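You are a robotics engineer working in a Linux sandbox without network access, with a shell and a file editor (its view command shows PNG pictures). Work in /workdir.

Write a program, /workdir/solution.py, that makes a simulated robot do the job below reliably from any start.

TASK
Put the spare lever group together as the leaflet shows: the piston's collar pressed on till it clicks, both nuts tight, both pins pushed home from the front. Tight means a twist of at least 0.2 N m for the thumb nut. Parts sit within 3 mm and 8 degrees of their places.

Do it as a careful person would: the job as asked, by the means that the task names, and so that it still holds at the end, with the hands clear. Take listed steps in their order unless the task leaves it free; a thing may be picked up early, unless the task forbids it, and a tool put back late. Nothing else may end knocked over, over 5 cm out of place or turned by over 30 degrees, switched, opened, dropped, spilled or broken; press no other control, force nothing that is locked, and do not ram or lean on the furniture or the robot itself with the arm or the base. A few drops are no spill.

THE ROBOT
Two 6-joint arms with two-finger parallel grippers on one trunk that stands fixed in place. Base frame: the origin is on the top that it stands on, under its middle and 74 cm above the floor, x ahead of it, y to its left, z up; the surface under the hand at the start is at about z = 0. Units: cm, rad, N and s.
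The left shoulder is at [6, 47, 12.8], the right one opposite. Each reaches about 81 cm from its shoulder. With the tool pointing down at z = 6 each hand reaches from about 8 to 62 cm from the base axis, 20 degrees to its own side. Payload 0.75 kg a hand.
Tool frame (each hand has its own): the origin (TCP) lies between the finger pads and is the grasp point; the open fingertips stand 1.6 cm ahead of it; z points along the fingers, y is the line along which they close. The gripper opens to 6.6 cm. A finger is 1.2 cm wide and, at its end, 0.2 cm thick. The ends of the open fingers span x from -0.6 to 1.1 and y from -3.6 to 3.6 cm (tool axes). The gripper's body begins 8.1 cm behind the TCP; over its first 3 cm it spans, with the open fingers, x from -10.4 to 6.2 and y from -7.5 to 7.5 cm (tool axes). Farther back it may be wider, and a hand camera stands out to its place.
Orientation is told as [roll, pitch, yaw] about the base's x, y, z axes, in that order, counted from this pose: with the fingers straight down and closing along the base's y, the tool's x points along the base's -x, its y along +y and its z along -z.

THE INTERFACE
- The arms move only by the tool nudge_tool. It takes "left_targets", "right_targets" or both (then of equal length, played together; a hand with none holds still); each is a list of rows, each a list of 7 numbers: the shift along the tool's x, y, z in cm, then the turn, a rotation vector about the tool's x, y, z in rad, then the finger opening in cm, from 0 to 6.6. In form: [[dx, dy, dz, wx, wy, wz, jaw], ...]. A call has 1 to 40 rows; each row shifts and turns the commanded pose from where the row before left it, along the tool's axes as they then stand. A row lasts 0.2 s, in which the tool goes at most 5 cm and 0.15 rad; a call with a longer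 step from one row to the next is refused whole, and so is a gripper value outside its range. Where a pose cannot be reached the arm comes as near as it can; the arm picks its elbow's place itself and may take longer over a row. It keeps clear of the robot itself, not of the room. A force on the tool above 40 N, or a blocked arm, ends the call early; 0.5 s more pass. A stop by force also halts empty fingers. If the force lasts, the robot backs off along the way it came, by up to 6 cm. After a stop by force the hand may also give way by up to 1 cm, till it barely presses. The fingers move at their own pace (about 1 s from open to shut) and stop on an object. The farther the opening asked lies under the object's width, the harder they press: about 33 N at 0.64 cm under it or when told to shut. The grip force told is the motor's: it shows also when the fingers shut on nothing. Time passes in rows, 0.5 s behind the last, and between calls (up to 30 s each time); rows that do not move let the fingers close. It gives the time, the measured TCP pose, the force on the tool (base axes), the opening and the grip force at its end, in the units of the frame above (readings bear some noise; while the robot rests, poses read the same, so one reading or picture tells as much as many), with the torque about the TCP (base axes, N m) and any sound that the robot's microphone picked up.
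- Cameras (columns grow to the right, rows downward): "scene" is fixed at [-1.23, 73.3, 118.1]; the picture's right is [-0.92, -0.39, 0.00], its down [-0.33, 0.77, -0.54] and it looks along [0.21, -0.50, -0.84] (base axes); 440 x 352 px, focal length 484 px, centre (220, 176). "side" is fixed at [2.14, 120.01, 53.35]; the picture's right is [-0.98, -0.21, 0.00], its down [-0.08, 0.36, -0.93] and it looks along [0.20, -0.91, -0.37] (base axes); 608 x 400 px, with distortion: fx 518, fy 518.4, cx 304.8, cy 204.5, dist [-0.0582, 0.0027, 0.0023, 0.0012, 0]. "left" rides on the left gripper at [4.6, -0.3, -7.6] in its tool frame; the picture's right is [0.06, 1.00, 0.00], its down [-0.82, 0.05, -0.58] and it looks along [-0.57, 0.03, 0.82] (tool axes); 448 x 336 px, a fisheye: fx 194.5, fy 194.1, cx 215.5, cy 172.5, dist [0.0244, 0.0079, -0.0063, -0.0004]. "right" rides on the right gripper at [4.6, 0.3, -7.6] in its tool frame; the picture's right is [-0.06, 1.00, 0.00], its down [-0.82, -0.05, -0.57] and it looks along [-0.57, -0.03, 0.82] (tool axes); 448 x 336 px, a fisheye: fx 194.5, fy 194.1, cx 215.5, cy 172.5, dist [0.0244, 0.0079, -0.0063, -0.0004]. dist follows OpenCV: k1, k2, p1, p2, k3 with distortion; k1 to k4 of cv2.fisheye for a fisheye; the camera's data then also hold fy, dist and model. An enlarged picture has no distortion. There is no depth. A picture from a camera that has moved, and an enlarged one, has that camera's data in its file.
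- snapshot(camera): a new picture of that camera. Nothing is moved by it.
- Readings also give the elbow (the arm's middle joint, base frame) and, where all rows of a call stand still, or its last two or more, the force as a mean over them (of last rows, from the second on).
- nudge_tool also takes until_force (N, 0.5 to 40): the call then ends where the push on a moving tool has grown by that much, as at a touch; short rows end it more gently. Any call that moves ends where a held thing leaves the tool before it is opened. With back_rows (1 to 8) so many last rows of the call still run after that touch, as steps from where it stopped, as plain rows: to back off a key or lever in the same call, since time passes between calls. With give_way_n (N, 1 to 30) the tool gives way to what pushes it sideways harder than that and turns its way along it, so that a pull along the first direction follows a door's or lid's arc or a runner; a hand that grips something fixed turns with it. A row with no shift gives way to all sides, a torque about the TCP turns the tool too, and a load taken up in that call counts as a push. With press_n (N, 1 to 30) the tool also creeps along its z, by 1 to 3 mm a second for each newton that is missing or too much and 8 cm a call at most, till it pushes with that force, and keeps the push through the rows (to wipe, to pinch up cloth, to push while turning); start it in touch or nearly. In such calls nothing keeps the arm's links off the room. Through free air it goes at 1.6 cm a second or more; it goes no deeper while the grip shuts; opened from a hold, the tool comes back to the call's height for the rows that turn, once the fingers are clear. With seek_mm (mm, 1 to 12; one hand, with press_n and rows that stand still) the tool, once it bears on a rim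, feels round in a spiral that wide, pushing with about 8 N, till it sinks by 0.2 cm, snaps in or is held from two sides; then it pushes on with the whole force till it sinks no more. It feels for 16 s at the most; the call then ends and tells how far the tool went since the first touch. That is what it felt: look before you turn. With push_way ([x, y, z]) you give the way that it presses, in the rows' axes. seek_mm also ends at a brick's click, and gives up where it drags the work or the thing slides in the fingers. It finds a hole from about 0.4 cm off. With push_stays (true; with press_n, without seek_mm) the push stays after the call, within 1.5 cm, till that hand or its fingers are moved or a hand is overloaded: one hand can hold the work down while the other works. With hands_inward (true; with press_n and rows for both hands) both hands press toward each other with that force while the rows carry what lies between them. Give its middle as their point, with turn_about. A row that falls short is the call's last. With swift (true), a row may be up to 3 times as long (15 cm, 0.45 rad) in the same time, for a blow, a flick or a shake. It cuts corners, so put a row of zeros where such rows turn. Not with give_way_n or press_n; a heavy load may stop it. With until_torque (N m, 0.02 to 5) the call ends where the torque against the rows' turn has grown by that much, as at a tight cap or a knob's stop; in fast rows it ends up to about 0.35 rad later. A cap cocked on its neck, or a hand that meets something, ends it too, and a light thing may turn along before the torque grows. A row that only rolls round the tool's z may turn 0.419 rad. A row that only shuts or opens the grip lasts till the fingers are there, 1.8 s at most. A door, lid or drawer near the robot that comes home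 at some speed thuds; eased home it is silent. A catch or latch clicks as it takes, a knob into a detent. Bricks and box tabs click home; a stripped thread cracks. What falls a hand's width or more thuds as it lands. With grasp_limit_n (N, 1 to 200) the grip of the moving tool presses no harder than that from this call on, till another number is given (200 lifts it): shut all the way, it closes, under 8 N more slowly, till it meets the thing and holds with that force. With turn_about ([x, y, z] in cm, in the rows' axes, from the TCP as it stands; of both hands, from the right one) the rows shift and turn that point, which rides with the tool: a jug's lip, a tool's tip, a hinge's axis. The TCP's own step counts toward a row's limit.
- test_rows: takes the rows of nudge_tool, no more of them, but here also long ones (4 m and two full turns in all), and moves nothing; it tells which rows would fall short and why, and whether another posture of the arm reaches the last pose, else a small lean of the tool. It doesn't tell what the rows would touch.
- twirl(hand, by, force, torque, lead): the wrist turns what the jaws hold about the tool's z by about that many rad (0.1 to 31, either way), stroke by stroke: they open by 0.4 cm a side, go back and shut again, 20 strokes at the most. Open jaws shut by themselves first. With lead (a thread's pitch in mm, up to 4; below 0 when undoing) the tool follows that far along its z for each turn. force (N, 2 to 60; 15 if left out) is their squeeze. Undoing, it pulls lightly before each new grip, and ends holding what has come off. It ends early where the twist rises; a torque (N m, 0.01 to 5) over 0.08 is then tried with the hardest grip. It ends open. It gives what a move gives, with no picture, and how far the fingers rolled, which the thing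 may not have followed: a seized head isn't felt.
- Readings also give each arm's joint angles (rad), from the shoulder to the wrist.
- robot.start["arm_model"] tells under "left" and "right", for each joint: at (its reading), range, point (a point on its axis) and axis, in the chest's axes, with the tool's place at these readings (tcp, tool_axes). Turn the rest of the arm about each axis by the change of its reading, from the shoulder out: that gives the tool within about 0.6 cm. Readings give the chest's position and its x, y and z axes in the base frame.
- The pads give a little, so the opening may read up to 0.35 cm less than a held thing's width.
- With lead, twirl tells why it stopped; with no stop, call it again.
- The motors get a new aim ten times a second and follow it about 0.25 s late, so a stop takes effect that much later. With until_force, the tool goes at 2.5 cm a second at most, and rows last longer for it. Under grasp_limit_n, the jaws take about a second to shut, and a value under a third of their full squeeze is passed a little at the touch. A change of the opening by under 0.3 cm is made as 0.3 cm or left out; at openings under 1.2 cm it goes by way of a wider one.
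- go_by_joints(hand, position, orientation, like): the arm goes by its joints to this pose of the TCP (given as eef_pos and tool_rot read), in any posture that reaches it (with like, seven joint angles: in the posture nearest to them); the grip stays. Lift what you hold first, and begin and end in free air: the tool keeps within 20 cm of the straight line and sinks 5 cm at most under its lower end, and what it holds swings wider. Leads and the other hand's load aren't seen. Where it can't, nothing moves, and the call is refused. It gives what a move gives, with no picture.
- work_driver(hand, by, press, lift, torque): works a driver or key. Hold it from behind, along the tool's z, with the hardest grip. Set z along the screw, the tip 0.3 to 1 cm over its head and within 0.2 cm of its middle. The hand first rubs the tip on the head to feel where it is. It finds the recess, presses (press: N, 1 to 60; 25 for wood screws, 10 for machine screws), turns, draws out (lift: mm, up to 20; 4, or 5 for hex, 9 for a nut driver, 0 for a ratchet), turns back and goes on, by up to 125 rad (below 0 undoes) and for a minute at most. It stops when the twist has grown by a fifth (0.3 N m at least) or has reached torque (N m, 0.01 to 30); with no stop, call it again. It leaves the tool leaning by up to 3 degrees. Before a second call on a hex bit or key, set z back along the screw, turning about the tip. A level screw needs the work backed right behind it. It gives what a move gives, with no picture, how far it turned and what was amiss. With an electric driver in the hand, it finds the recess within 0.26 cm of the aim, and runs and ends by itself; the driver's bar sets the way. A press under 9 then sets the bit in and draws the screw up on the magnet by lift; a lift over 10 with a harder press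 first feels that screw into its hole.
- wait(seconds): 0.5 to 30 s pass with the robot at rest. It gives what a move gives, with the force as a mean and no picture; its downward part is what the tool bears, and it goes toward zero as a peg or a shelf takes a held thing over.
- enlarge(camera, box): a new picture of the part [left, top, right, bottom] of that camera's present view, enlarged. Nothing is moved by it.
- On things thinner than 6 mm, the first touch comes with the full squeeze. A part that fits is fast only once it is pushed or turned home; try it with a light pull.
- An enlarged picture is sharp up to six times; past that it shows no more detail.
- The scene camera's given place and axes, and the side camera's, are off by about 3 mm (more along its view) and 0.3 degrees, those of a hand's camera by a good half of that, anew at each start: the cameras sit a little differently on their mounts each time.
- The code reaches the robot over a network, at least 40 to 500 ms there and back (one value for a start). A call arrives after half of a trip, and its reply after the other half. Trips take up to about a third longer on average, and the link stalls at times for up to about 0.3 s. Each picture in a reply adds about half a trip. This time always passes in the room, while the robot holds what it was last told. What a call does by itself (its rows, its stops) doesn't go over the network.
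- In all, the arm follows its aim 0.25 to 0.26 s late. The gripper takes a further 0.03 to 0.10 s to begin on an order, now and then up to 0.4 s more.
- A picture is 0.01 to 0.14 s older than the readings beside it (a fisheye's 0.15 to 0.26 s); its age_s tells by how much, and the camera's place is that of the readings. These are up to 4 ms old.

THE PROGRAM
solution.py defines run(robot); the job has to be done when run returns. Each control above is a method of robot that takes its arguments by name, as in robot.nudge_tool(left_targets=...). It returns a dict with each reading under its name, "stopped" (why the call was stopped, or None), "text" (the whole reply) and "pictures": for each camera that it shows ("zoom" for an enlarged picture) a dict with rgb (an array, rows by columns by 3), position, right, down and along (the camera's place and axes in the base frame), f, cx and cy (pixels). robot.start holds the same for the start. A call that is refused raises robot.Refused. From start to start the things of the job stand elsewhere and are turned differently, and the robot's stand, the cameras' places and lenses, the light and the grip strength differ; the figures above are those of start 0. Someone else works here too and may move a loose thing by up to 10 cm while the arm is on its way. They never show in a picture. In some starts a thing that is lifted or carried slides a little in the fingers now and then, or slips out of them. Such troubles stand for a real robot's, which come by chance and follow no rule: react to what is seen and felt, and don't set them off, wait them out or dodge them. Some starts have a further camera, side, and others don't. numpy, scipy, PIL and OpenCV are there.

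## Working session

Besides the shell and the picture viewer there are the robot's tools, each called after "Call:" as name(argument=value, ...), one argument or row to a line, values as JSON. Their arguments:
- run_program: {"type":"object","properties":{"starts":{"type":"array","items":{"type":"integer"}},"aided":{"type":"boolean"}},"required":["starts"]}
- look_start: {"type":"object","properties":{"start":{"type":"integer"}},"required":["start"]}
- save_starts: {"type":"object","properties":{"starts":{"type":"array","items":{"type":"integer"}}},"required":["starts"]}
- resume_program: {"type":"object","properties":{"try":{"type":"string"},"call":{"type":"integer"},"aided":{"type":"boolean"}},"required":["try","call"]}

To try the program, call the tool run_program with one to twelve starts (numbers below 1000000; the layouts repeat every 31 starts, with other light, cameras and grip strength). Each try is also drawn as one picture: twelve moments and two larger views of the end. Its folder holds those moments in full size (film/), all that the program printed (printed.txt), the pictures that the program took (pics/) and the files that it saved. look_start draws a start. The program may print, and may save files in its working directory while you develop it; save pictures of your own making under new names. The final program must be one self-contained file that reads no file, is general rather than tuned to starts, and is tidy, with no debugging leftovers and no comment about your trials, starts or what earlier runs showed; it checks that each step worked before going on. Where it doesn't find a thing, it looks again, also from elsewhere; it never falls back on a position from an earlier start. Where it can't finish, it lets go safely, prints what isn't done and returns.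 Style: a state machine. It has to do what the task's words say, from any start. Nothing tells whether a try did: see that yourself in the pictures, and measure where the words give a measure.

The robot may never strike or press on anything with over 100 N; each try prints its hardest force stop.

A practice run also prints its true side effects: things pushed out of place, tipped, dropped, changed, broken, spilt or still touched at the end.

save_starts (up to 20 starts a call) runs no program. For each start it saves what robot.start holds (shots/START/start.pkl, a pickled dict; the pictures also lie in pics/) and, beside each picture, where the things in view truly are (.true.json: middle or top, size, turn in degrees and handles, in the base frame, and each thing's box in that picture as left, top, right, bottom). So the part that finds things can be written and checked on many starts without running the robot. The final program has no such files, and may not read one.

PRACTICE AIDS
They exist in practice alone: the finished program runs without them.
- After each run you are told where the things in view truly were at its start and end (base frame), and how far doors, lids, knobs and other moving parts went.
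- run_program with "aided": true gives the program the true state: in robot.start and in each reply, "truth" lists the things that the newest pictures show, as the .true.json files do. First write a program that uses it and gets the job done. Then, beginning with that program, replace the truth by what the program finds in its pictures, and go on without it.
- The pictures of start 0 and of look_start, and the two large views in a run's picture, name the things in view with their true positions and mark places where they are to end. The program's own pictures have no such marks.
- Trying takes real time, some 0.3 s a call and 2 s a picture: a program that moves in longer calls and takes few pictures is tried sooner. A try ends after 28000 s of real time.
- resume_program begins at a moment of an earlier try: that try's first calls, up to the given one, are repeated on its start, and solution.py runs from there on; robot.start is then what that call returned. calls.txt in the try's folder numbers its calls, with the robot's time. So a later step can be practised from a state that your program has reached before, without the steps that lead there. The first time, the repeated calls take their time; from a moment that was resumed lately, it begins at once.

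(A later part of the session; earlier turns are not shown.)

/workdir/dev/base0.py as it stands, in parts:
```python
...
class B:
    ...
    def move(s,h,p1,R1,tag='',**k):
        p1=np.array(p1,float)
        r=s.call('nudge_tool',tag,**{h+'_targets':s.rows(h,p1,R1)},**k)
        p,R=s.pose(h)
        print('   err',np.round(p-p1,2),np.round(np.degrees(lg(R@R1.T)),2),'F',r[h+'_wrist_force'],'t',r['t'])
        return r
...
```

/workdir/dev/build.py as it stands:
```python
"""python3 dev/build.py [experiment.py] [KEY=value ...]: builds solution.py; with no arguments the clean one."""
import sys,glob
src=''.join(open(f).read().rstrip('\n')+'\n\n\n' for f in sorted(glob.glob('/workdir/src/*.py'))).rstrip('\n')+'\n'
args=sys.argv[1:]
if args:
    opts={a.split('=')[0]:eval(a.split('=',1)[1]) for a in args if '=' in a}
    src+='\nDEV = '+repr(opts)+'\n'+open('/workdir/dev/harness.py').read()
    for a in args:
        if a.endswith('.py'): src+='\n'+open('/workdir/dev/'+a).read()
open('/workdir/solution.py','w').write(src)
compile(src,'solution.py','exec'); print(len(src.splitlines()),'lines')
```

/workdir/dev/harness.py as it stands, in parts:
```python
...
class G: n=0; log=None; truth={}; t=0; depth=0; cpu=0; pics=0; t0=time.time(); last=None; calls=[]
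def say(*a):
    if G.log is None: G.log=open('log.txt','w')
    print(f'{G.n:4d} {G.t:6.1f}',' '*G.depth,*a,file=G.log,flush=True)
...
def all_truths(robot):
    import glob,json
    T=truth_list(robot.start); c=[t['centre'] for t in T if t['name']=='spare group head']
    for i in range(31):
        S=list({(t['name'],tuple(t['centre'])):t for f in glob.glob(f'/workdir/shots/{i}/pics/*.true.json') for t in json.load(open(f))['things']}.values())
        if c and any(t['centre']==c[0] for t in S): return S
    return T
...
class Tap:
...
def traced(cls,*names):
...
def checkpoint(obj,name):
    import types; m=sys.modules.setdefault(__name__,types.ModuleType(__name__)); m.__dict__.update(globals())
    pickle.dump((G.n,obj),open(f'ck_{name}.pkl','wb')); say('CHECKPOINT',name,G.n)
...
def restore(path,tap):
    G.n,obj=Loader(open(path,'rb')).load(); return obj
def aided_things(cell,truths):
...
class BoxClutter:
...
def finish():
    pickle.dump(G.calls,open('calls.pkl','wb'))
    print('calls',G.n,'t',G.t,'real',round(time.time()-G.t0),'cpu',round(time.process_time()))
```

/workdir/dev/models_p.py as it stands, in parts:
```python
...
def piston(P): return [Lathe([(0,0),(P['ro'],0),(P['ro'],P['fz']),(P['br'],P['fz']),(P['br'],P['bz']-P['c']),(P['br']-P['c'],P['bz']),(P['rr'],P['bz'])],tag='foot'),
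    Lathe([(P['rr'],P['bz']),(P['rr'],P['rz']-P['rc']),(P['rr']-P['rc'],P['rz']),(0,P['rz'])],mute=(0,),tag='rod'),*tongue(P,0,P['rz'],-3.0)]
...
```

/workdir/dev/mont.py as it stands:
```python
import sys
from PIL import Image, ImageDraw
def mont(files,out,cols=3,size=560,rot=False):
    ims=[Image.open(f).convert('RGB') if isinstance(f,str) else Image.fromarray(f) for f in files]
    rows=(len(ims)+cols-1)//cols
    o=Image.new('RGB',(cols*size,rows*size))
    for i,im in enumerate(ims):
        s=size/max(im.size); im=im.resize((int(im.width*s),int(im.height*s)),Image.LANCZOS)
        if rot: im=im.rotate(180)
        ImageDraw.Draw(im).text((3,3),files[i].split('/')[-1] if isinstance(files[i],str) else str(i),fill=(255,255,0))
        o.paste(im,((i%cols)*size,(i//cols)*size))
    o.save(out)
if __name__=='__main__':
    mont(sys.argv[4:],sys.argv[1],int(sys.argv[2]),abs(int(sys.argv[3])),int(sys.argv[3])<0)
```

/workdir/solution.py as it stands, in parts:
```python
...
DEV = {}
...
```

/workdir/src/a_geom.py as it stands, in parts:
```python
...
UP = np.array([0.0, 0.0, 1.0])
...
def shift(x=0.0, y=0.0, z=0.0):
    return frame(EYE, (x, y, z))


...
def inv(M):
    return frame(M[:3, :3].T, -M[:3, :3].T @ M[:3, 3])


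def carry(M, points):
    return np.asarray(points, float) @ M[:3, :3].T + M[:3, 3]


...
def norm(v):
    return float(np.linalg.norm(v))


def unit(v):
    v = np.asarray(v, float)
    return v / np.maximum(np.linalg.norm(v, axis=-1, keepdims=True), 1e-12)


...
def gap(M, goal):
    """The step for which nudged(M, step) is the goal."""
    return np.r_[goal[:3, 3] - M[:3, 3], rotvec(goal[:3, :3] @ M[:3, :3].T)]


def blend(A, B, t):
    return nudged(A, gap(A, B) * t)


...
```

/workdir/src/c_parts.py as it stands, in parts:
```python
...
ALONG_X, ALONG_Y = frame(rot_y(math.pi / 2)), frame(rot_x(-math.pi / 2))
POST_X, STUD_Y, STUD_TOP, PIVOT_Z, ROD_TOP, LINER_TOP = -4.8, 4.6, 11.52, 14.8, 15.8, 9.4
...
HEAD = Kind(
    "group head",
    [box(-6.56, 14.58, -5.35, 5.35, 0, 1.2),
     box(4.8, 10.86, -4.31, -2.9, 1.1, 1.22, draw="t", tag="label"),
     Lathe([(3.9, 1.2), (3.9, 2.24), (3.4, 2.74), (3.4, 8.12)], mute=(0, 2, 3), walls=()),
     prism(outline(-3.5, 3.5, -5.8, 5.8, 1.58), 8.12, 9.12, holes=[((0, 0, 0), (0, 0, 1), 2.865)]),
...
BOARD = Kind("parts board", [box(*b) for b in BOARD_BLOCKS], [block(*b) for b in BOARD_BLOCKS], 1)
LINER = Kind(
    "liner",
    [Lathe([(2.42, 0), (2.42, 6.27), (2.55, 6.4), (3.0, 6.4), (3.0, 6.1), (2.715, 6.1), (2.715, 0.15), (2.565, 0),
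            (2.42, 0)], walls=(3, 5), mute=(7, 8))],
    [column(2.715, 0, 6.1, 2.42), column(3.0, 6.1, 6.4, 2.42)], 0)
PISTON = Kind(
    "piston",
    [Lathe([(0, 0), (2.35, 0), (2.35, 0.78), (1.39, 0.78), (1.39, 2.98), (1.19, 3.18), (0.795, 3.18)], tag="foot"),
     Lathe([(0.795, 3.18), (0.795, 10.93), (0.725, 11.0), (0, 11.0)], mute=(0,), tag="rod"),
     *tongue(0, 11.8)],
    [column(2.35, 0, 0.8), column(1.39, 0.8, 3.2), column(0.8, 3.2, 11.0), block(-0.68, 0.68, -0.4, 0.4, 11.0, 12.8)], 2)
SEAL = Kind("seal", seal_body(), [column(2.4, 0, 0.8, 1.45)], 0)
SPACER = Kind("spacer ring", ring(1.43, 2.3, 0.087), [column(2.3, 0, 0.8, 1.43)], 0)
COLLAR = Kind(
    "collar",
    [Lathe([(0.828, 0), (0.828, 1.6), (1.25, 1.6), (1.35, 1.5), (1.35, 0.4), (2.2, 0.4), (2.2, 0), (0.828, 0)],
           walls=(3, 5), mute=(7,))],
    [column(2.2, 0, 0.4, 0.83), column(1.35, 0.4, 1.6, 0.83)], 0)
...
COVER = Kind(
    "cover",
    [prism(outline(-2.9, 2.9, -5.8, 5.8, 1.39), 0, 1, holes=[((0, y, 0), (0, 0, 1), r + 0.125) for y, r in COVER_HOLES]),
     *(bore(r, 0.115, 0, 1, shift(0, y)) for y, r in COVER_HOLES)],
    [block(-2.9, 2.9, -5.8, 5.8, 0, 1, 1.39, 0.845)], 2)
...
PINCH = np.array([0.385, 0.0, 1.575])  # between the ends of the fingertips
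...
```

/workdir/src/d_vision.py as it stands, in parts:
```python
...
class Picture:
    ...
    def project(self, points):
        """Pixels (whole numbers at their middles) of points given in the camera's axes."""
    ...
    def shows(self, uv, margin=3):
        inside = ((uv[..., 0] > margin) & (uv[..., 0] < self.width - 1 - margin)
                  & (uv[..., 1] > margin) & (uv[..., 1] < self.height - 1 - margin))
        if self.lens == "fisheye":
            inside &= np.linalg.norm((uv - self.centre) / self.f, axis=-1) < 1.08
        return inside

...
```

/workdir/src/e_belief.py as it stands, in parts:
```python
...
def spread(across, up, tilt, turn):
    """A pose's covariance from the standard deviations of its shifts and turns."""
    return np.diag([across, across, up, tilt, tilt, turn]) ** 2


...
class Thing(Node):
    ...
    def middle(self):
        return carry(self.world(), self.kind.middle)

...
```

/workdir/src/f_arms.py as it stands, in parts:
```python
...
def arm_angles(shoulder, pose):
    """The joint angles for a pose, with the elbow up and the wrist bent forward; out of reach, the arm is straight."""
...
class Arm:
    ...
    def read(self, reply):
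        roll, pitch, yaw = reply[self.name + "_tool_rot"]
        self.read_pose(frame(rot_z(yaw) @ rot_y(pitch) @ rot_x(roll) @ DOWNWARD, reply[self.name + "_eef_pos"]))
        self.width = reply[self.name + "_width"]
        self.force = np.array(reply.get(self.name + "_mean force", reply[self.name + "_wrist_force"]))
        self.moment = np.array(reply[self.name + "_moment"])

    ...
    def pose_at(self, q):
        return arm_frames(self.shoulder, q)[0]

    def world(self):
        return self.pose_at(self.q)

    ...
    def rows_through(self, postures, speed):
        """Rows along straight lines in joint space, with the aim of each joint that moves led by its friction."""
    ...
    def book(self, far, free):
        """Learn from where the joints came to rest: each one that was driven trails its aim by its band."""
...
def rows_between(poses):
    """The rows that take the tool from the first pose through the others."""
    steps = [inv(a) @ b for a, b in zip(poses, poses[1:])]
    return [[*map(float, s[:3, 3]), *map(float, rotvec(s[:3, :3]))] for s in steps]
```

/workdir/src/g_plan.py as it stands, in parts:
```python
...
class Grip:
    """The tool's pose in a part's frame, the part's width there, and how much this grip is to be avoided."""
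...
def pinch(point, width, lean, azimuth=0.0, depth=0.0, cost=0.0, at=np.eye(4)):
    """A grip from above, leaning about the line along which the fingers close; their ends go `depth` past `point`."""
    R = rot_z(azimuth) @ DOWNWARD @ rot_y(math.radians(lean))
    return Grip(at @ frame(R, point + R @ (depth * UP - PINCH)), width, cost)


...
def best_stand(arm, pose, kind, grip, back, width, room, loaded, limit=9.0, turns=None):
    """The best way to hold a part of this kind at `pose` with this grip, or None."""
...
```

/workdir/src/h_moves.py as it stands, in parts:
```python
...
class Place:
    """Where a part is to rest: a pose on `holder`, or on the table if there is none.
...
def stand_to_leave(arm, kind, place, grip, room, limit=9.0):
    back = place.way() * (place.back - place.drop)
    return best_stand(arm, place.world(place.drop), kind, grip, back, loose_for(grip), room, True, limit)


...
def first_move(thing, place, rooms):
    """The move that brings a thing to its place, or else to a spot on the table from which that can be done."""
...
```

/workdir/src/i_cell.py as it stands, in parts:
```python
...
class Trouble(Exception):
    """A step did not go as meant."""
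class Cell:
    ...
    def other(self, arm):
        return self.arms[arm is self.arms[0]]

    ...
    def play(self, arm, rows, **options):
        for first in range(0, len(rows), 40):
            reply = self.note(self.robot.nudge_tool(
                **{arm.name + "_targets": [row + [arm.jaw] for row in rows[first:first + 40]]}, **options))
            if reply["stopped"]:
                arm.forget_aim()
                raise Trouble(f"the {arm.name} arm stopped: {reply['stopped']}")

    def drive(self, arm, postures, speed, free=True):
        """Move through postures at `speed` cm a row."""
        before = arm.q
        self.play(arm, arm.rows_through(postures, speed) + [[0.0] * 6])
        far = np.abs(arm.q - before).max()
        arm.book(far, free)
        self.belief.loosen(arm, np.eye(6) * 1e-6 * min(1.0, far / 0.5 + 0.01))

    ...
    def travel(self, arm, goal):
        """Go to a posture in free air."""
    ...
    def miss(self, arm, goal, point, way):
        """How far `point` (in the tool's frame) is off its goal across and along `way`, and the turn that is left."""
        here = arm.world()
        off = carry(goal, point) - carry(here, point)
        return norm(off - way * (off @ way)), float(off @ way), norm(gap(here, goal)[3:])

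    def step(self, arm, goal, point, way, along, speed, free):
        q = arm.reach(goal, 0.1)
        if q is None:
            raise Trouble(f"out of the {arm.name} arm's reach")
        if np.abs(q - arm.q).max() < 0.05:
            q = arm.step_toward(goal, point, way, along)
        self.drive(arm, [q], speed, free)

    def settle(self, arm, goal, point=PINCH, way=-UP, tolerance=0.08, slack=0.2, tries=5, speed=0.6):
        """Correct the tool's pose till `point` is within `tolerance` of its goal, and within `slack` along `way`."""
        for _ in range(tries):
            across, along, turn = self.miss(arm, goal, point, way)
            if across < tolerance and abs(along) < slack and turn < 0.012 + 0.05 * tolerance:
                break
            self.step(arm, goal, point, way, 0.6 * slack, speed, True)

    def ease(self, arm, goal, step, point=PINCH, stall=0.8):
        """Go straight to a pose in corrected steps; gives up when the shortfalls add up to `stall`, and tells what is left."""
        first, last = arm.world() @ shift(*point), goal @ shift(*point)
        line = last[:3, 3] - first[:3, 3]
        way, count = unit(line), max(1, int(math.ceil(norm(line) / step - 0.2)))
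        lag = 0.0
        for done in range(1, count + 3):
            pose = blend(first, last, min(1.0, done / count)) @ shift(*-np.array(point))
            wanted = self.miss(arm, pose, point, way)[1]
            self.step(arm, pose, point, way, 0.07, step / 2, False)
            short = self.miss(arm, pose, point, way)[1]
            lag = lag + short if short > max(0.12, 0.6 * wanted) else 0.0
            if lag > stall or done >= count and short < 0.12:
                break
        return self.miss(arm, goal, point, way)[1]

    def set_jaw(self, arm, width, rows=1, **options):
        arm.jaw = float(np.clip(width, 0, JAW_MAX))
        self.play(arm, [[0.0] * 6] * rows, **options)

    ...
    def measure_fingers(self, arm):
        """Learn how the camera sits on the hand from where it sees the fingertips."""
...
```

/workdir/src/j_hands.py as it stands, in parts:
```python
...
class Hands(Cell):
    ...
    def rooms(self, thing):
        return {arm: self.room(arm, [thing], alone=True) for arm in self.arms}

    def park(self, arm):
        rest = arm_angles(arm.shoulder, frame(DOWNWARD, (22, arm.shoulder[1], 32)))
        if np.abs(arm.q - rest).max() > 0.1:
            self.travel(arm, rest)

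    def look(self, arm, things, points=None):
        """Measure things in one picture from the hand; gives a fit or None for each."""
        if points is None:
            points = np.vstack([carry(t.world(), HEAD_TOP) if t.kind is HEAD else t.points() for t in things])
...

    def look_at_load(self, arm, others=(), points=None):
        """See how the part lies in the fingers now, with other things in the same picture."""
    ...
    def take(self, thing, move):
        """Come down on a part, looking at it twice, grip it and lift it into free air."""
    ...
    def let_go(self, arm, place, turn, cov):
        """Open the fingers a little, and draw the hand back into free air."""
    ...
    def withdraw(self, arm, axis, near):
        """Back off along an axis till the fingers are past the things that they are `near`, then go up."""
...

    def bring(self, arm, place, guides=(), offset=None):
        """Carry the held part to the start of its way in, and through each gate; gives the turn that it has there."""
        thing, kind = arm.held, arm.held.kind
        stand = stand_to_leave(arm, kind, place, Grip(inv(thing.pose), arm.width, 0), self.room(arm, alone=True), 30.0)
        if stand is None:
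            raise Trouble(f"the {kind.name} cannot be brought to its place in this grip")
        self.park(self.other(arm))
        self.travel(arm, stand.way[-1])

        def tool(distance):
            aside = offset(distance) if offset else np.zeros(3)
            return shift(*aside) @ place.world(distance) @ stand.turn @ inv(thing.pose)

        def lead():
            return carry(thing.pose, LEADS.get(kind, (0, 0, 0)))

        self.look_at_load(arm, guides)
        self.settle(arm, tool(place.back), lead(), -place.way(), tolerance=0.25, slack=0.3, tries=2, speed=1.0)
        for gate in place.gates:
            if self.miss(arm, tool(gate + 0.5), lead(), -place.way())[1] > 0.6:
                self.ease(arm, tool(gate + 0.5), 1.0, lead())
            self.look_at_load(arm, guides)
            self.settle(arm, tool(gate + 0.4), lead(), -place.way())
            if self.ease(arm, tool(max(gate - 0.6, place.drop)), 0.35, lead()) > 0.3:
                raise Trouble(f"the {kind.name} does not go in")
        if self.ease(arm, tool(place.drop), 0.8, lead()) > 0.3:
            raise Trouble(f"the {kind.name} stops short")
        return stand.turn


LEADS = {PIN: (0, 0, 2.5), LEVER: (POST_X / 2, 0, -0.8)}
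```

```bash
cd /workdir; ls pics start0/pics runs runs/013* | head -150; cat shots/0/pics/000_scene.true.json | head -c 3500
```

```text
pics:

runs:
003_start0
004_start16
005_start16
006_start10
007_start10
007_start16
007_start3
008_start16
009_start0
010_start0
010_start5
010_start9
011_start0
011_start9
012_start0
012_start9
013_start0
013_start16
014_start16
015_start16
016_start16
017_start16

runs/013_start0:
calls.pkl
calls.txt
ck_0.pkl
ck_1.pkl
film
film.png
log.txt
pics
printed.txt
solution.py
v0002.jpg
v0004.jpg
v0006.jpg
v0008.jpg
v0010.jpg
v0012.jpg
v0014.jpg
v0016.jpg
v0017.jpg
v0022.jpg
v0024.jpg
v0030.jpg
v0033.jpg
v0035.jpg
v0049.jpg
v0053.jpg
v0055.jpg
v0061.jpg
v0064.jpg
v0067.jpg
v0081.jpg
v0085.jpg
v0087.jpg
v0093.jpg

runs/013_start16:
calls.pkl
calls.txt
film
film.png
log.txt
pics
printed.txt
solution.py
v0002.jpg
v0004.jpg
v0006.jpg
v0008.jpg
v0009.jpg
v0010.jpg
v0011.jpg
v0013.jpg
v0015.jpg
v0017.jpg
v0019.jpg
v0020.jpg
v0025.jpg
v0027.jpg
v0033.jpg
v0036.jpg
v0038.jpg

start0/pics:
000_left.json
000_left.png
000_right.json
000_right.png
000_scene.json
000_scene.png
000_side.json
000_side.png
{"time_s": 0.0, "things": [{"name": "spare group head", "centre": [27.0, 6.0, 7.9], "size": [21.2, 11.6, 15.8], "yaw": 89.0, "tilt": 0, "foot_top_z": [0.0, 15.8], "box": [188, 128, 253, 210]}, {"name": "cylinder liner", "centre": [47.2, 15.1, 3.2], "size": [6.0, 6.0, 6.4], "yaw": 58.0, "tilt": 0, "foot_top_z": [0.0, 6.4], "box": [130, 166, 154, 195]}, {"name": "piston", "centre": [42.8, 34.7, 6.4], "size": [4.7, 4.7, 12.8], "yaw": -104.0, "tilt": 0, "foot_top_z": [0.0, 12.8], "box": [113, 227, 133, 259]}, {"name": "piston seal", "centre": [23.0, 31.2, 0.4], "size": [4.8, 4.8, 0.8], "yaw": -112.0, "tilt": 0, "foot_top_z": [0.0, 0.8], "box": [189, 257, 207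, 276]}, {"name": "piston seal", "centre": [28.5, 39.6, 0.4], "size": [4.8, 4.8, 0.8], "yaw": -136.0, "tilt": 0, "foot_top_z": [0.0, 0.8], "box": [155, 278, 174, 297]}, {"name": "spacer ring", "centre": [39.2, 6.1, 0.4], "size": [4.6, 4.6, 0.8], "yaw": 13.0, "tilt": 0, "foot_top_z": [0.0, 0.8], "box": [175, 164, 191, 179]}, {"name": "cylinder cover", "centre": [29.2, -18.7, 2.3], "size": [5.8, 11.6, 1.0], "yaw": -63.0, "tilt": 0, "foot_top_z": [1.8, 2.8], "box": [227, 108, 265, 126]}, {"name": "hand lever", "centre": [42.4, -19.5, 3.9], "size": [22.8, 2.2, 2.2], "yaw": -63.0, "tilt": 0, "foot_top_z": [2.8, 5.0], "box": [203, 72, 212, 120]}, {"name": "cross pin", "centre": [36.0, -26.0, 3.4], "size": [1.4, 1.4, 4.1], "yaw": -63.0, "tilt": 91, "foot_top_z": [2.6, 4.1]}, {"name": "cross pin", "centre": [38.2, -30.4, 3.4], "size": [1.4, 1.4, 4.1], "yaw": -63.0, "tilt": 91, "foot_top_z": [2.6, 4.1]}, {"name": "piston collar", "centre": [34.5, 25.3, 0.8], "size": [4.4, 4.4, 1.6], "yaw": -52.0, "tilt": 0, "foot_top_z": [0.0, 1.6], "box": [160, 225, 176, 240]}, {"name": "thumb nut", "centre": [26.9, -29.9, 1.6], "size": [2.6, 2.6, 1.6], "yaw": -63.0, "tilt": 0, "foot_top_z": [0.8, 2.4], "box": [261, 91, 269, 100]}, {"name": "thumb nut", "centre": [31.8, -35.2, 1.6], "size": [2.6, 2.6, 1.6], "yaw": 98.0, "tilt": 0, "foot_top_z": [0.8, 2.4], "box": [253, 76, 261, 85]}, {"name": "parts board", "centre": [34.3, -23.4, 2.4], "size": [23.0, 26.0, 4.8], "yaw": -63.0, "tilt": 0, "foot_top_z": [0.0, 4.8], "box": [211, 73, 281, 136]}, {"name": "lever group leaflet", "centre": [64.3, 2.2, 13.3], "size": [42.0, 19.3, 26.5], "yaw": -91.0, "tilt": 0, "foot_top_z": [0.0, 26.5], "box": [30, 20, 173, 201]}, {"name": "mill crank", "centre": [41.6, 49.2, 16.3], "size": [10.6, 2.6, 3.8], "yaw": -90.0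, "tilt": 0, "foot_top_z": [14.4, 18.2], "box": [73, 255, 100, 303]}]}
```

View /workdir/start0/pics/000_scene.png

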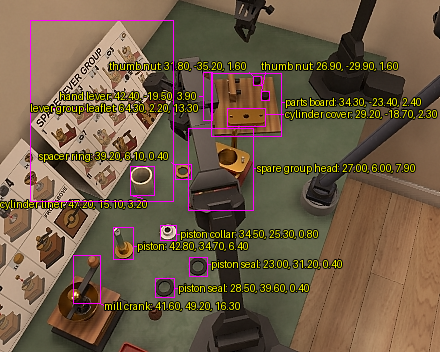

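```bash
cd /workdir; python3 - <<'E'
import re
p='src/i_cell.py'; s=open(p).read()
s=s.replace('''        """Move through postures at `speed` cm a row."""
        before = arm.q
        self.play(arm, arm.rows_through(postures, speed) + [[0.0] * 6])
        far = np.abs(arm.q - before).max()
        arm.book(far, free)
''','''        """Move through postures at `speed` cm a row; unless the way is `free`, a shortfall is taken as a touch."""
        before = arm.q
        self.play(arm, arm.rows_through(postures, speed) + [[0.0] * 6])
        far = np.abs(arm.q - before).max()
        if free or norm(gap(arm.world(), arm.pose_at(postures[-1]))[:3]) < 0.35:
            arm.book(far, free)
''')
a=s.index('    def ease('); b=s.index('    def set_jaw(')
s=s[:a]+'''    def ease(self, arm, goal, step, point=PINCH):
        """Go straight to a pose in corrected steps, unless something holds the tool back; tells how far is left."""
        first, last = arm.world() @ shift(*point), goal @ shift(*point)
        line = last[:3, 3] - first[:3, 3]
        way, count = unit(line), max(1, int(math.ceil(norm(line) / step - 0.2)))
        for done in range(1, count + 3):
            pose = blend(first, last, min(1.0, done / count)) @ shift(*-np.array(point))
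            self.step(arm, pose, point, way, 0.07, 0.35, False)
            short = self.miss(arm, pose, point, way)[1]
            if short > 0.45 or done >= count and short < 0.12:
                break
        return self.miss(arm, goal, point, way)[1]

    def shove(self, arm, way, distance):
        """Move the arm's aim straight on, whatever holds the tool; tells how far the tool went."""
        before, aim = carry(arm.world(), PINCH), arm.pose_at(arm.aim + arm.offsets)
        goal = arm_angles(arm.shoulder, shift(*way * distance) @ aim) - arm.offsets
        rows = rows_between([arm.pose_at(q) for q in np.linspace(arm.aim, goal, int(abs(distance) / 0.2) + 2)])
        arm.aim = goal
        self.play(arm, rows + [[0.0] * 6] * 3)
        return float((carry(arm.world(), PINCH) - before) @ way)

'''+s[b:]
open(p,'w').write(s)

p='src/j_hands.py'; s=open(p).read()
a=s.index('    def bring('); b=s.index('LEADS = {')
s=s[:a]+'''    def bring(self, arm, place, guides=()):
        """Carry the held part to the start of its way in, and through each gate; gives the turn that it has there."""
        thing, kind = arm.held, arm.held.kind
        stand = stand_to_leave(arm, kind, place, Grip(inv(thing.pose), arm.width, 0), self.room(arm, alone=True), 30.0)
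        if stand is None:
            raise Trouble(f"the {kind.name} cannot be brought to its place in this grip")
        self.park(self.other(arm))
        self.travel(arm, stand.way[-1])

        def tool(distance):
            return place.world(distance) @ stand.turn @ inv(thing.pose)

        def lead():
            return carry(thing.pose, LEADS.get(kind, (0, 0, 0)))

        def passes(gate):
            self.look_at_load(arm, guides)
            self.settle(arm, tool(gate + 0.35), lead(), -place.way())
            if self.ease(arm, tool(max(gate - 0.65, place.drop)), 1.2, lead()) < 0.3:
                return True
            self.step(arm, tool(gate + 0.5), lead(), place.way(), 0.1, 0.4, True)
            return False

        self.look_at_load(arm, guides)
        self.settle(arm, tool(place.back), lead(), -place.way(), tolerance=0.25, slack=0.3, tries=2, speed=1.0)
        for gate in place.gates:
            if self.miss(arm, tool(gate + 0.5), lead(), -place.way())[1] > 0.6:
                self.ease(arm, tool(gate + 0.5), 1.0, lead())
            if not any(passes(gate) for _ in range(5)):
                raise Trouble(f"the {kind.name} does not go in")
        if self.miss(arm, tool(place.drop), lead(), -place.way())[1] > 0.12:
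            self.ease(arm, tool(place.drop), 0.8, lead())
        return stand.turn


'''+s[b:]
open(p,'w').write(s)
E
cat > src/k_fit.py <<'E'
# ---------------------------------------------------------------- pressing, screwing and pinning

class Fitter(Hands):
    """The skills that make the parts fast."""

    def push_home(self, arm, way, most):
        """Push on in short steps till a click is heard, or the aim lies `most` cm beyond the tool."""
        self.heard, beyond = "", 0.0
        while beyond < most and "click" not in self.heard:
            beyond = max(0.0, beyond + 0.2 - self.shove(arm, way, 0.2))
        self.shove(arm, way, -beyond)
        return "click" in self.heard

    def press_collar(self, collar, piston):
        """Press on the collar's boss with the fingertips on both sides of the rod."""
        seat = piston.world() @ shift(z=3.2)
        options = []
        for arm in self.arms:
            room = self.room(arm, [collar, piston], alone=True)
            for lean in (0, 5, -5, 10, -10, 15, -15):
                grip = pinch((0, 0, 1.6), 1.8, lean)
                stand = best_stand(arm, seat, COLLAR, grip, UP * 8.5, 1.9, room, False)
                if stand:
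                    options.append((stand.cost + (lean / 10) ** 2, arm, grip, stand))
        if not options:
            raise Trouble("no way to press the collar")
        _, arm, grip, stand = min(options, key=lambda o: o[0])

        def tool(height):
            return shift(z=height) @ piston.world() @ shift(z=3.2) @ stand.turn @ grip.pose

        self.park(self.other(arm))
        self.set_jaw(arm, 3.4, rows=3)
        self.travel(arm, stand.way[-1])
        self.look(arm, [piston.holder, piston])
        self.settle(arm, tool(8.5), tolerance=0.2, slack=0.4, tries=3)
        self.ease(arm, tool(2.6), 1.5)
        self.set_jaw(arm, 1.85, rows=4)
        self.look(arm, [piston.holder, piston])
        self.settle(arm, tool(2.3))
        self.ease(arm, tool(0.5), 0.6)
        clicked = self.push_home(arm, -UP, 1.2)
        self.ease(arm, tool(2.6), 1.0)
        self.set_jaw(arm, 3.4, rows=3)
        self.withdraw(arm, UP, [piston])
        return clicked
E
cat > dev/x1.py <<'E'
def seats(head):
    pin=lambda x: Place(head,shift(x,-0.84,PIVOT_Z)@ALONG_Y,3.1,0.0,[2.5],np.array([0,-1.,0]))
    return [(LINER,Place(head,shift(z=3.0),6.7,1.35,[6.12])),(PISTON,Place(head,shift(z=3.0),7.0,0.05,[6.4])),
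      (SEAL,Place(head,shift(z=3.8),12.6,5.75,[12.0,5.8])),(SPACER,Place(head,shift(z=4.6),11.8,4.9,[11.2,5.0])),(SEAL,Place(head,shift(z=5.4),11.0,4.15,[10.4,4.2])),
      (COLLAR,Place(head,shift(z=6.2),10.2,1.8,[9.6,3.4])),(COVER,Place(head,shift(z=9.4),7.0,1.2,[6.4,2.12]))]
traced(Fitter,'push_home','press_collar')
def begin(tap):
    cell=Fitter(tap); T=all_truths(tap); G.last=tap.start
    W=aided_things(cell,T); cell.clutter=BoxClutter(T)
    head=W[HEAD][0]
    for arm in cell.arms:
        for w in (6.6,3,1.2):
            cell.set_jaw(arm,w,rows=4); cell.measure_fingers(arm)
        cell.set_jaw(arm,6.6,rows=4)
        for t in [head,W[BOARD][0]]+W[LINER]+W[COVER]:
            if arm.camera.lens.shows(arm.camera.lens.project(carry(inv(arm.camera.world()),t.middle())),60): cell.look(arm,[t])
        say(arm.name,np.degrees(arm.offsets))
    return cell,W,[]
def put(cell,thing,place,guides):
    while True:
        t0=time.process_time(); move=first_move(thing,place,cell.rooms(thing))
        say('PLAN',thing.kind.name,move.arm.name,f'cost {move.cost:.2f} grip {move.grip.cost:.2f} direct {move.place is place} cpu {time.process_time()-t0:.1f}')
        cell.take(thing,move)
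        g=guides if move.place is place else []
        turn=cell.bring(move.arm,move.place,g)
        cell.let_go(move.arm,move.place,turn,spread(.04,.3,.01,.02))
        cell.look(move.arm,g+[thing])
        if move.place is place: return
def run(robot):
    tap=Tap(robot)
    try:
        if 'ck' in DEV: cell,W,done=restore(DEV['ck'],tap); cell.robot=tap
        else: cell,W,done=begin(tap)
        head=W[HEAD][0]
        for i,(kind,place) in list(enumerate(seats(head)))[len(done):DEV.get('steps',99)]:
            thing=W[kind].pop(0)
            put(cell,thing,place,[head]+done[1:2]); done.append(thing)
            if kind is COLLAR: print('click',cell.press_collar(thing,done[1]))
            try: checkpoint((cell,W,done),str(i))
            except Exception as e: say('ck failed',e)
    except Exception:
        say(traceback.format_exc()); print(traceback.format_exc()[-400:])
    finish()
E
python3 dev/build.py x1.py
```

```text
1780 lines
```

Call:
run_program(
  starts=[0,9,16],
  aided=true,
)

```text
start 0: the program ran to its end; ended at 157 s after 116 calls; force stops 0; side effects: none; picture: runs/018_start0/film.png
truly, at the start (base frame, cm): spare group head middle [27.0, 6.0, 7.9], turned 89.0 degrees; cylinder liner middle [47.2, 15.1, 3.2], turned 58.0 degrees; piston middle [42.8, 34.7, 6.4], turned -104.0 degrees; piston seal middle [23.0, 31.2, 0.4], turned -112.0 degrees; piston seal middle [28.5, 39.6, 0.4], turned -136.0 degrees; spacer ring middle [39.2, 6.1, 0.4], turned 13.0 degrees; cylinder cover middle [29.2, -18.7, 2.3], turned -63.0 degrees; hand lever middle [42.4, -19.5, 3.9], turned -63.0 degrees; cross pin middle [36.0, -26.0, 3.4], turned -63.0 degrees; cross pin middle [38.2, -30.4, 3.4], turned -63.0 degrees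; piston collar middle [34.5, 25.3, 0.8], turned -52.0 degrees; thumb nut middle [26.9, -29.9, 1.6], turned -63.0 degrees; thumb nut middle [31.8, -35.2, 1.6], turned 98.0 degrees; parts board middle [34.3, -23.4, 2.4], turned -63.0 degrees; lever group leaflet middle [64.3, 2.2, 13.3], turned -91.0 degrees; mill crank middle [41.6, 49.2, 16.3], turned -90.0 degrees
truly, at the end (base frame, cm): spare group head middle [27.0, 6.0, 7.9], turned 89.0 degrees; cylinder liner middle [27.0, 2.0, 6.4], turned 133.0 degrees; piston middle [27.1, 2.0, 9.4], turned -91.0 degrees; piston seal middle [27.0, 2.0, 5.9], turned -23.0 degrees; piston seal middle [28.5, 39.6, 0.4], turned -136.0 degrees; spacer ring middle [39.2, 6.1, 0.4], turned 13.0 degrees; cylinder cover middle [29.2, -18.7, 2.3], turned -63.0 degrees; hand lever middle [42.4, -19.5, 3.9], turned -63.0 degrees; cross pin middle [36.0, -26.0, 3.4], turned -63.0 degrees; cross pin middle [38.2, -30.4, 3.4], turned -63.0 degrees; piston collar middle [34.5, 25.3, 0.8], turned -52.0 degrees; thumb nut middle [26.9, -29.9, 1.6], turned -63.0 degrees; thumb nut middle [31.8, -35.2, 1.6], turned 98.0 degrees; parts board middle [34.3, -23.4, 2.4], turned -63.0 degrees; lever group leaflet middle [64.3, 2.2, 13.3], turned -91.0 degrees
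6, in g
    try: r=f(self,*a,**k)
           ~^^^^^^^^^^^^^
  File "solution.py", line 1468, in take
    self.travel(arm, way[-1])
    ~~~~~~~~~~~^^^^^^^^^^^^^^
  File "solution.py", line 1666, in g
    try: r=f(self,*a,**k)
           ~^^^^^^^^^^^^^
  File "solution.py", line 1301, in travel
    raise Trouble(f"no free way for the {arm.name} arm")
<run_path>.Trouble: no free way for the left arm

calls 116 t 156.9 real 91 cpu 10

start 9: the program ran to its end; ended at 176 s after 123 calls; force stops 0; side effects: none; picture: runs/018_start9/film.png
truly, at the start (base frame, cm): spare group head middle [32.7, -6.7, 7.9], turned -84.0 degrees; cylinder liner middle [19.4, 9.4, 3.2], turned 123.0 degrees; piston middle [39.7, 23.3, 6.4], turned -118.0 degrees; piston seal middle [19.2, -1.9, 0.4], turned -154.0 degrees; piston seal middle [10.3, 25.7, 0.4], turned -172.0 degrees; spacer ring middle [48.1, -1.4, 0.4], turned 65.0 degrees; cylinder cover middle [30.1, -25.4, 2.3], turned -89.0 degrees; hand lever middle [41.7, -31.7, 3.9], turned -89.0 degrees; cross pin middle [33.2, -34.8, 3.4], turned -89.0 degrees; cross pin middle [33.3, -39.8, 3.4], turned -89.0 degrees; piston collar middle [37.6, 8.9, 0.8], turned -92.0 degrees; thumb nut middle [23.3, -34.5, 1.6], turned -89.0 degrees; thumb nut middle [23.4, -40.5, 1.6], turned -89.0 degrees; crank nut middle [41.6, 43.4, 16.3], turned -90.0 degrees; mill crank middle [41.6, 39.2, 16.3], turned -90.0 degrees; mill hopper middle [41.6, 43.4, 11.5], turned -90.0 degrees
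truly, at the end (base frame, cm): spare group head middle [32.7, -6.7, 7.9], turned -84.0 degrees; cylinder liner middle [32.4, -2.7, 6.4], turned 110.0 degrees; piston middle [32.4, -2.7, 9.4], turned -84.0 degrees; piston seal middle [32.3, -2.7, 5.9], turned 40.0 degrees; piston seal middle [10.3, 25.7, 0.4], turned -172.0 degrees; spacer ring middle [48.1, -1.4, 0.4], turned 65.0 degrees; cylinder cover middle [30.1, -25.4, 2.3], turned -89.0 degrees; hand lever middle [41.7, -31.7, 3.9], turned -89.0 degrees; cross pin middle [33.2, -34.8, 3.4], turned -89.0 degrees; cross pin middle [33.3, -39.8, 3.4], turned -89.0 degrees; piston collar middle [37.6, 8.9, 0.8], turned -92.0 degrees; thumb nut middle [23.3, -34.5, 1.6], turned -89.0 degrees; thumb nut middle [23.4, -40.5, 1.6], turned -89.0 degrees; crank nut middle [41.6, 43.4, 16.3], turned -90.0 degrees; mill crank middle [41.6, 39.2, 16.3], turned -90.0 degrees; mill hopper middle [41.6, 43.4, 11.5], turned -90.0 degrees
, in g
    try: r=f(self,*a,**k)
           ~^^^^^^^^^^^^^
  File "solution.py", line 1468, in take
    self.travel(arm, way[-1])
    ~~~~~~~~~~~^^^^^^^^^^^^^^
  File "solution.py", line 1666, in g
    try: r=f(self,*a,**k)
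           ~^^^^^^^^^^^^^
  File "solution.py", line 1301, in travel
    raise Trouble(f"no free way for the {arm.name} arm")
<run_path>.Trouble: no free way for the right arm

calls 123 t 176.3 real 107 cpu 10

start 16: the program ran to its end; ended at 64 s after 50 calls; force stops 0; side effects: none; picture: runs/018_start16/film.png
truly, at the start (base frame, cm): spare group head middle [35.6, 6.4, 7.9], turned -90.0 degrees; cylinder liner middle [36.7, 22.9, 3.2], turned 1.0 degrees; piston middle [34.5, 36.6, 6.4], turned -33.0 degrees; piston seal middle [23.4, 14.6, 0.4], turned 15.0 degrees; piston seal middle [47.1, -5.9, 0.4], turned -91.0 degrees; spacer ring middle [20.8, 31.1, 0.4], turned -153.0 degrees; cylinder cover middle [32.2, -17.2, 2.3], turned -88.0 degrees; hand lever middle [43.9, -23.4, 3.9], turned -88.0 degrees; cross pin middle [35.4, -26.6, 3.4], turned -88.0 degrees; cross pin middle [35.6, -31.6, 3.4], turned -88.0 degrees; piston collar middle [49.3, 21.4, 0.8], turned -111.0 degrees; thumb nut middle [25.5, -26.5, 1.6], turned -88.0 degrees; thumb nut middle [25.7, -32.5, 1.6], turned -88.0 degrees; parts board middle [34.9, -23.7, 2.4], turned -88.0 degrees; lever group leaflet middle [64.7, 3.1, 13.3], turned -89.0 degrees
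truly, at the end (base frame, cm): spare group head middle [35.6, 6.4, 7.9], turned -90.0 degrees; cylinder liner middle [35.6, 10.4, 6.4], turned -107.0 degrees; piston middle [34.5, 36.6, 6.4], turned -33.0 degrees; piston seal middle [23.4, 14.6, 0.4], turned 15.0 degrees; piston seal middle [47.1, -5.9, 0.4], turned -91.0 degrees; spacer ring middle [20.8, 31.1, 0.4], turned -153.0 degrees; cylinder cover middle [32.2, -17.2, 2.3], turned -88.0 degrees; hand lever middle [43.9, -23.4, 3.9], turned -88.0 degrees; cross pin middle [35.4, -26.6, 3.4], turned -88.0 degrees; cross pin middle [35.6, -31.6, 3.4], turned -88.0 degrees; piston collar middle [49.3, 21.4, 0.8], turned -111.0 degrees; thumb nut middle [25.5, -26.5, 1.6], turned -88.0 degrees; thumb nut middle [25.7, -32.5, 1.6], turned -88.0 degrees; lever group leaflet middle [64.7, 3.1, 13.3], turned -89.0 degrees; parts board middle [34.9, -23.7, 2.4], turned -88.0 degrees; mill crank middle [41.6, 49.2, 16.3], turned -90.0 degrees
6, in g
    try: r=f(self,*a,**k)
           ~^^^^^^^^^^^^^
  File "solution.py", line 1468, in take
    self.travel(arm, way[-1])
    ~~~~~~~~~~~^^^^^^^^^^^^^^
  File "solution.py", line 1666, in g
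    try: r=f(self,*a,**k)
           ~^^^^^^^^^^^^^
  File "solution.py", line 1301, in travel
    raise Trouble(f"no free way for the {arm.name} arm")
<run_path>.Trouble: no free way for the left arm

calls 50 t 63.8 real 37 cpu 5
```

```bash
cd /workdir; cut -c1-230 runs/018_start0/log.txt | sed -n '/PLAN seal/,$p' | head -90
```

```text
  82  109.8  PLAN seal left cost 0.04 grip 0.00 direct True cpu 0.1
  82  109.8  take(seal,_)
  82  109.8   park(right)
  83  112.6   . nudge l 1  pos [26.88  2.17 22.33] F [ 2.4 -5.9  2.7] M [0.17 0.05 0.  ] w 6.16 0.0 
  83  112.6   travel(left,_)
  84  117.7    . nudge l 22  pos [15.86 37.13 17.02] F [ 3.3 -3.3  3.4] M [ 0.12  0.2  -0.01] w 6.16 0.1 
  85  120.3    . nudge l 10  pos [22.96 30.95  7.33] F [-3.4  4.7  0.2] M [0.11 0.2  0.02] w 6.16 0.0 
  86  120.3     see seal OK score 0.75 n 900 chi 3.4 off [ 0.04 -0.16  0.07] [-0.1  0.   0. ] sd 0.22 err [ 0.06 -0.03 -0.01] tilt 0.0/0 yaw -112.0/-112.0 cpu 0.2
  87  121.7   . nudge l 2  pos [23.11 31.03  3.19] F [-0.2 -1.2  4.6] M [0.11 0.19 0.03] w 6.16 0.0 
  87  121.7     settled across 0.12 along 0.03 turn 0.3 band [0.11 0.77 0.32 0.16 0.22 0.21]
  88  121.7     see seal OK score 0.65 n 900 chi 13.0 off [-0.02 -0.09  0.11] [-0.2  0.   0. ] sd 0.11 err [ 0.07 -0.07 -0.02] tilt 0.0/0 yaw -112.0/-112.0 cpu 0.2
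  89  123.1   . nudge l 2  pos [23.09 30.94  3.14] F [-2.5  1.2  0.1] M [ 0.18  0.16 -0.03] w 6.16 0.0 
  89  123.1     settled across 0.11 along 0.04 turn 0.7 band [0.11 0.77 0.31 0.11 0.22 0.21]
  89  123.1   ease(left,_,0.90)
  90  124.2    . nudge l 2  pos [23.22 30.89  2.54] F [ 0.3 -1.   4.7] M [ 0.12  0.15 -0.01] w 6.16 0.1 
  91  125.2    . nudge l 2  pos [23.35 31.    1.91] F [2.  0.3 4.7] M [ 0.09  0.2  -0.03] w 6.16 0.1 
  91  125.2    -> 0.05
  91  125.2     settled across 0.14 along 0.06 turn 0.4 band [0.11 0.77 0.31 0.11 0.22 0.21]
  92  127.0   . nudge l 1 {'grasp_limit_n': 1.5} pos [23.31 31.04  1.83] F [ 0.7 -0.9  2.5] M [ 0.04  0.08 -0.01] w 4.6 1.6 
  93  128.2   . nudge l 3  pos [23.32 31.05  4.47] F [ 0.3 -0.4 -5.6] M [-0.12 -0.18  0.  ] w 4.58 1.3 
  94  128.2     see seal OK score 0.57 n 900 chi 1.4 off [-0.01  0.05 -0.15] [ 0.1  0.2 -0.2] sd 0.14 err [ 0.11 -0.1   0.2 ] tilt 0.1/0 yaw -36.7/-113.0 cpu 0.3
  94  128.2  bring(left,_,_)
  94  128.2   park(right)
  94  128.2   travel(left,_)
  95  131.3    . nudge l 10  pos [15.15 38.05 16.6 ] F [ 2.4 -2.  -4.8] M [-0.17 -0.15  0.02] w 4.6 0.9 
  96  137.6    . nudge l 28  pos [27.44  2.57 19.25] F [-6.1 10.5 -5.3] M [-0.13 -0.09 -0.05] w 4.58 1.0 
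  97  137.6     see seal OK score 0.68 n 575 chi 0.1 off [-0.    0.01  0.01] [ 0.   0.  -0.1] sd 0.07 err [-0.15 -0.15  0.16] tilt 1.1/1 yaw 58.4/-18.0 cpu 0.1
  97  137.6     see group head OK score 0.71 n 525 chi 19.7 off [-0.11 -0.2  -0.52] [ 0.4 -0.1 -0. ] sd 0.14 err [ 0.1  -0.06  0.03] tilt 0.1/0 yaw 88.4/89.0 cpu 0.2
  97  137.6     see piston OK score 0.73 n 154 chi 2.9 off [-0.08 -0.02  0.02] [-0.2  0.1  0.1] sd 0.08 err [-0.02 -0.08  0.03] tilt 0.3/0 yaw -91.9/-91.0 cpu 0.0
  98  139.2   . nudge l 2  pos [27.3   2.08 17.94] F [  6.2 -11.3   3. ] M [ 0.23  0.05 -0.01] w 4.6 1.1 
  99  140.2   . nudge l 2  pos [27.24  2.19 18.2 ] F [  6.8 -13.4   2.9] M [0.22 0.05 0.01] w 4.58 0.6 
  99  140.2     settled across 0.15 along -0.33 turn 0.4 band [0.11 1.08 0.42 0.1  0.22 0.21]
 100  140.2     see seal OK score 0.67 n 568 chi 0.0 off [0. 0. 0.] [-0. -0. -0.] sd 0.07 err [-0.   -0.01 -0.09] tilt 0.6/0 yaw 58.4/-18.0 cpu 0.1
 100  140.2     see group head OK score 0.78 n 451 chi 12.2 off [0.14 0.07 0.09] [-0.2  0.2  0.1] sd 0.05 err [ 0.11 -0.06  0.04] tilt 0.2/0 yaw 88.3/89.0 cpu 0.1
 100  140.2     see piston OK score 0.65 n 178 chi 2.7 off [0.04 0.05 0.04] [-0.2  0.1  0.1] sd 0.06 err [-0.01 -0.08  0.03] tilt 0.4/0 yaw -92.0/-91.0 cpu 0.1
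 101  141.7   . nudge l 2  pos [27.18  2.34 18.19] F [  6.6 -13.1   4.3] M [0.21 0.06 0.02] w 4.58 0.6 
 101  141.7     settled across 0.05 along -0.06 turn 0.3 band [0.11 1.1  0.43 0.1  0.22 0.21]
 101  141.7   ease(left,_,1.20,_)
 102  142.7    . nudge l 2  pos [27.13  2.4  17.27] F [  7.9 -12.9   3.5] M [0.21 0.03 0.05] w 4.62 2.5 
 102  142.7    -> 0.02
 102  142.7   ease(left,_,1.00,_)
 103  143.7    . nudge l 2  pos [27.1   2.46 16.35] F [  5.9 -12.9   3.1] M [0.27 0.04 0.02] w 4.65 4.1 
 104  144.7    . nudge l 2  pos [27.07  2.47 15.31] F [-0.7  0.   1.8] M [0.1  0.04 0.02] w 4.65 3.1 
 105  145.7    . nudge l 2  pos [27.1   2.41 14.4 ] F [ 0.1 -1.8  3.4] M [0.22 0.08 0.  ] w 4.65 3.0 
 106  146.7    . nudge l 2  pos [27.14  2.31 13.28] F [ 1.  -1.5  3.2] M [0.23 0.09 0.03] w 4.65 3.2 
 107  147.7    . nudge l 2  pos [27.11  2.38 12.08] F [ 1.6 -2.2  2.9] M [ 0.18  0.11 -0.01] w 4.65 3.5 
 107  147.7    -> -0.11
 108  147.7     see seal OK score 0.64 n 243 chi 8.5 off [ 0.   -0.17  0.03] [ 1.5 -0.4 -0.4] sd 0.07 err [-0.08 -0.14  0.18] tilt 1.1/1 yaw 58.3/-20.0 cpu 0.1
 108  147.7     see group head OK score 0.76 n 342 chi 4.7 off [ 0.04 -0.08  0.07] [-0.1  0.   0.1] sd 0.06 err [ 0.11 -0.06  0.04] tilt 0.2/0 yaw 88.3/89.0 cpu 0.1
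 108  147.7     see piston OK score 0.72 n 133 chi 1.5 off [-0.01 -0.04  0.04] [-0.1  0.   0. ] sd 0.06 err [-0.   -0.09  0.01] tilt 0.4/0 yaw -92.0/-91.0 cpu 0.0
 109  149.3   . nudge l 2  pos [27.22  2.35 12.13] F [-4.9 10.1 -1.8] M [-0.18 -0.1  -0.01] w 4.65 3.4 
 110  150.3   . nudge l 2  pos [27.21  2.35 12.11] F [-5.4 10.2 -2.2] M [-0.16 -0.11  0.02] w 4.65 3.3 
 110  150.3     settled across 0.07 along 0.04 turn 0.7 band [0.11 1.09 0.37 0.1  0.25 0.21]
 110  150.3   ease(left,_,1.20,_)
 111  151.3    . nudge l 2  pos [27.27  2.32 11.81] F [ 0.  -1.1  3.1] M [ 0.23  0.06 -0.01] w 4.65 3.6 
 112  152.4    . nudge l 2  pos [27.25  2.34 11.74] F [  5.1 -10.    1.1] M [0.11 0.   0.  ] w 4.65 3.2 
 112  152.4    -> 0.08
 112  152.4  let_go(left,_,_,_)
 113  153.8   . nudge l 3 {'grasp_limit_n': 200} pos [27.23  2.38 11.72] F [  4.9 -10.7   1.4] M [ 0.21  0.03 -0.01] w 5.55 0.0 
 113  153.8   withdraw(left,_,_)
 114  155.2    . nudge l 4  pos [27.14  2.53 15.02] F [ 0.5 -0.7 -4.8] M [-0.16 -0.17  0.02] w 5.55 0.0 
 115  155.2    see group head OK score 0.77 n 448 chi 9.1 off [ 0.01  0.08 -0.11] [ 0.  0. -0.] sd 0.05 err [ 0.11 -0.06  0.04] tilt 0.2/0 yaw 88.3/89.0 cpu 0.2
 115  155.2    see piston OK score 0.67 n 202 chi 1.1 off [ 0.    0.04 -0.  ] [ 0.   0.1 -0. ] sd 0.05 err [ 0.   -0.09 -0.  ] tilt 0.4/0 yaw -91.9/-91.0 cpu 0.1
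 115  155.2    see seal OK score 0.49 n 80 chi 14.9 off [ 0.03  0.62 -0.61] [ 0.3 -0.1 -0.1] sd 0.25 err [ 0.01  0.02 -0.82] tilt 0.2/17 yaw 58.3/-23.0 cpu 0.0
 115  155.2  CHECKPOINT 2 115
 115  155.2  PLAN spacer ring left cost 0.11 grip 0.07 direct True cpu 0.3
 115  155.2  take(spacer ring,_)
 115  155.2   park(right)
 116  156.9   . nudge l 1  pos [27.13  2.53 15.19] F [ 1.3 -2.2 -3.6] M [-0.06 -0.12 -0.04] w 5.95 0.1 
 116  156.9   travel(left,_)
 116  156.9  Traceback (most recent call last):
  File "solution.py", line 1774, in run
    put(cell,thing,place,[head]+done[1:2]); done.append(thing)
    ~~~^^^^^^^^^^^^^^^^^^^^^^^^^^^^^^^^^^^
  File "solution.py", line 1760, in put
    cell.take(thing,move)
    ~~~~~~~~~^^^^^^^^^^^^
  File "solution.py", line 1666, in g
    try: r=f(self,*a,**k)
           ~^^^^^^^^^^^^^
  File "solution.py", line 1468, in take
    self.travel(arm, way[-1])
    ~~~~~~~~~~~^^^^^^^^^^^^^^
  File "solution.py", line 1666, in g
    try: r=f(self,*a,**k)
           ~^^^^^^^^^^^^^
  File "solution.py", line 1301, in travel
    raise Trouble(f"no free way for the {arm.name} arm")
<run_path>.Trouble: no free way for the left arm
```

```bash
cd /workdir; ls runs/018_start0/v*.jpg | tail -8; python3 dev/mont.py /tmp/m.png 4 400 $(ls runs/018_start0/v*.jpg | tail -4) $(ls runs/018_start9/v*.jpg | tail -4)
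```

```text
runs/018_start0/v0082.jpg
runs/018_start0/v0086.jpg
runs/018_start0/v0088.jpg
runs/018_start0/v0094.jpg
runs/018_start0/v0097.jpg
runs/018_start0/v0100.jpg
runs/018_start0/v0108.jpg
runs/018_start0/v0115.jpg
```

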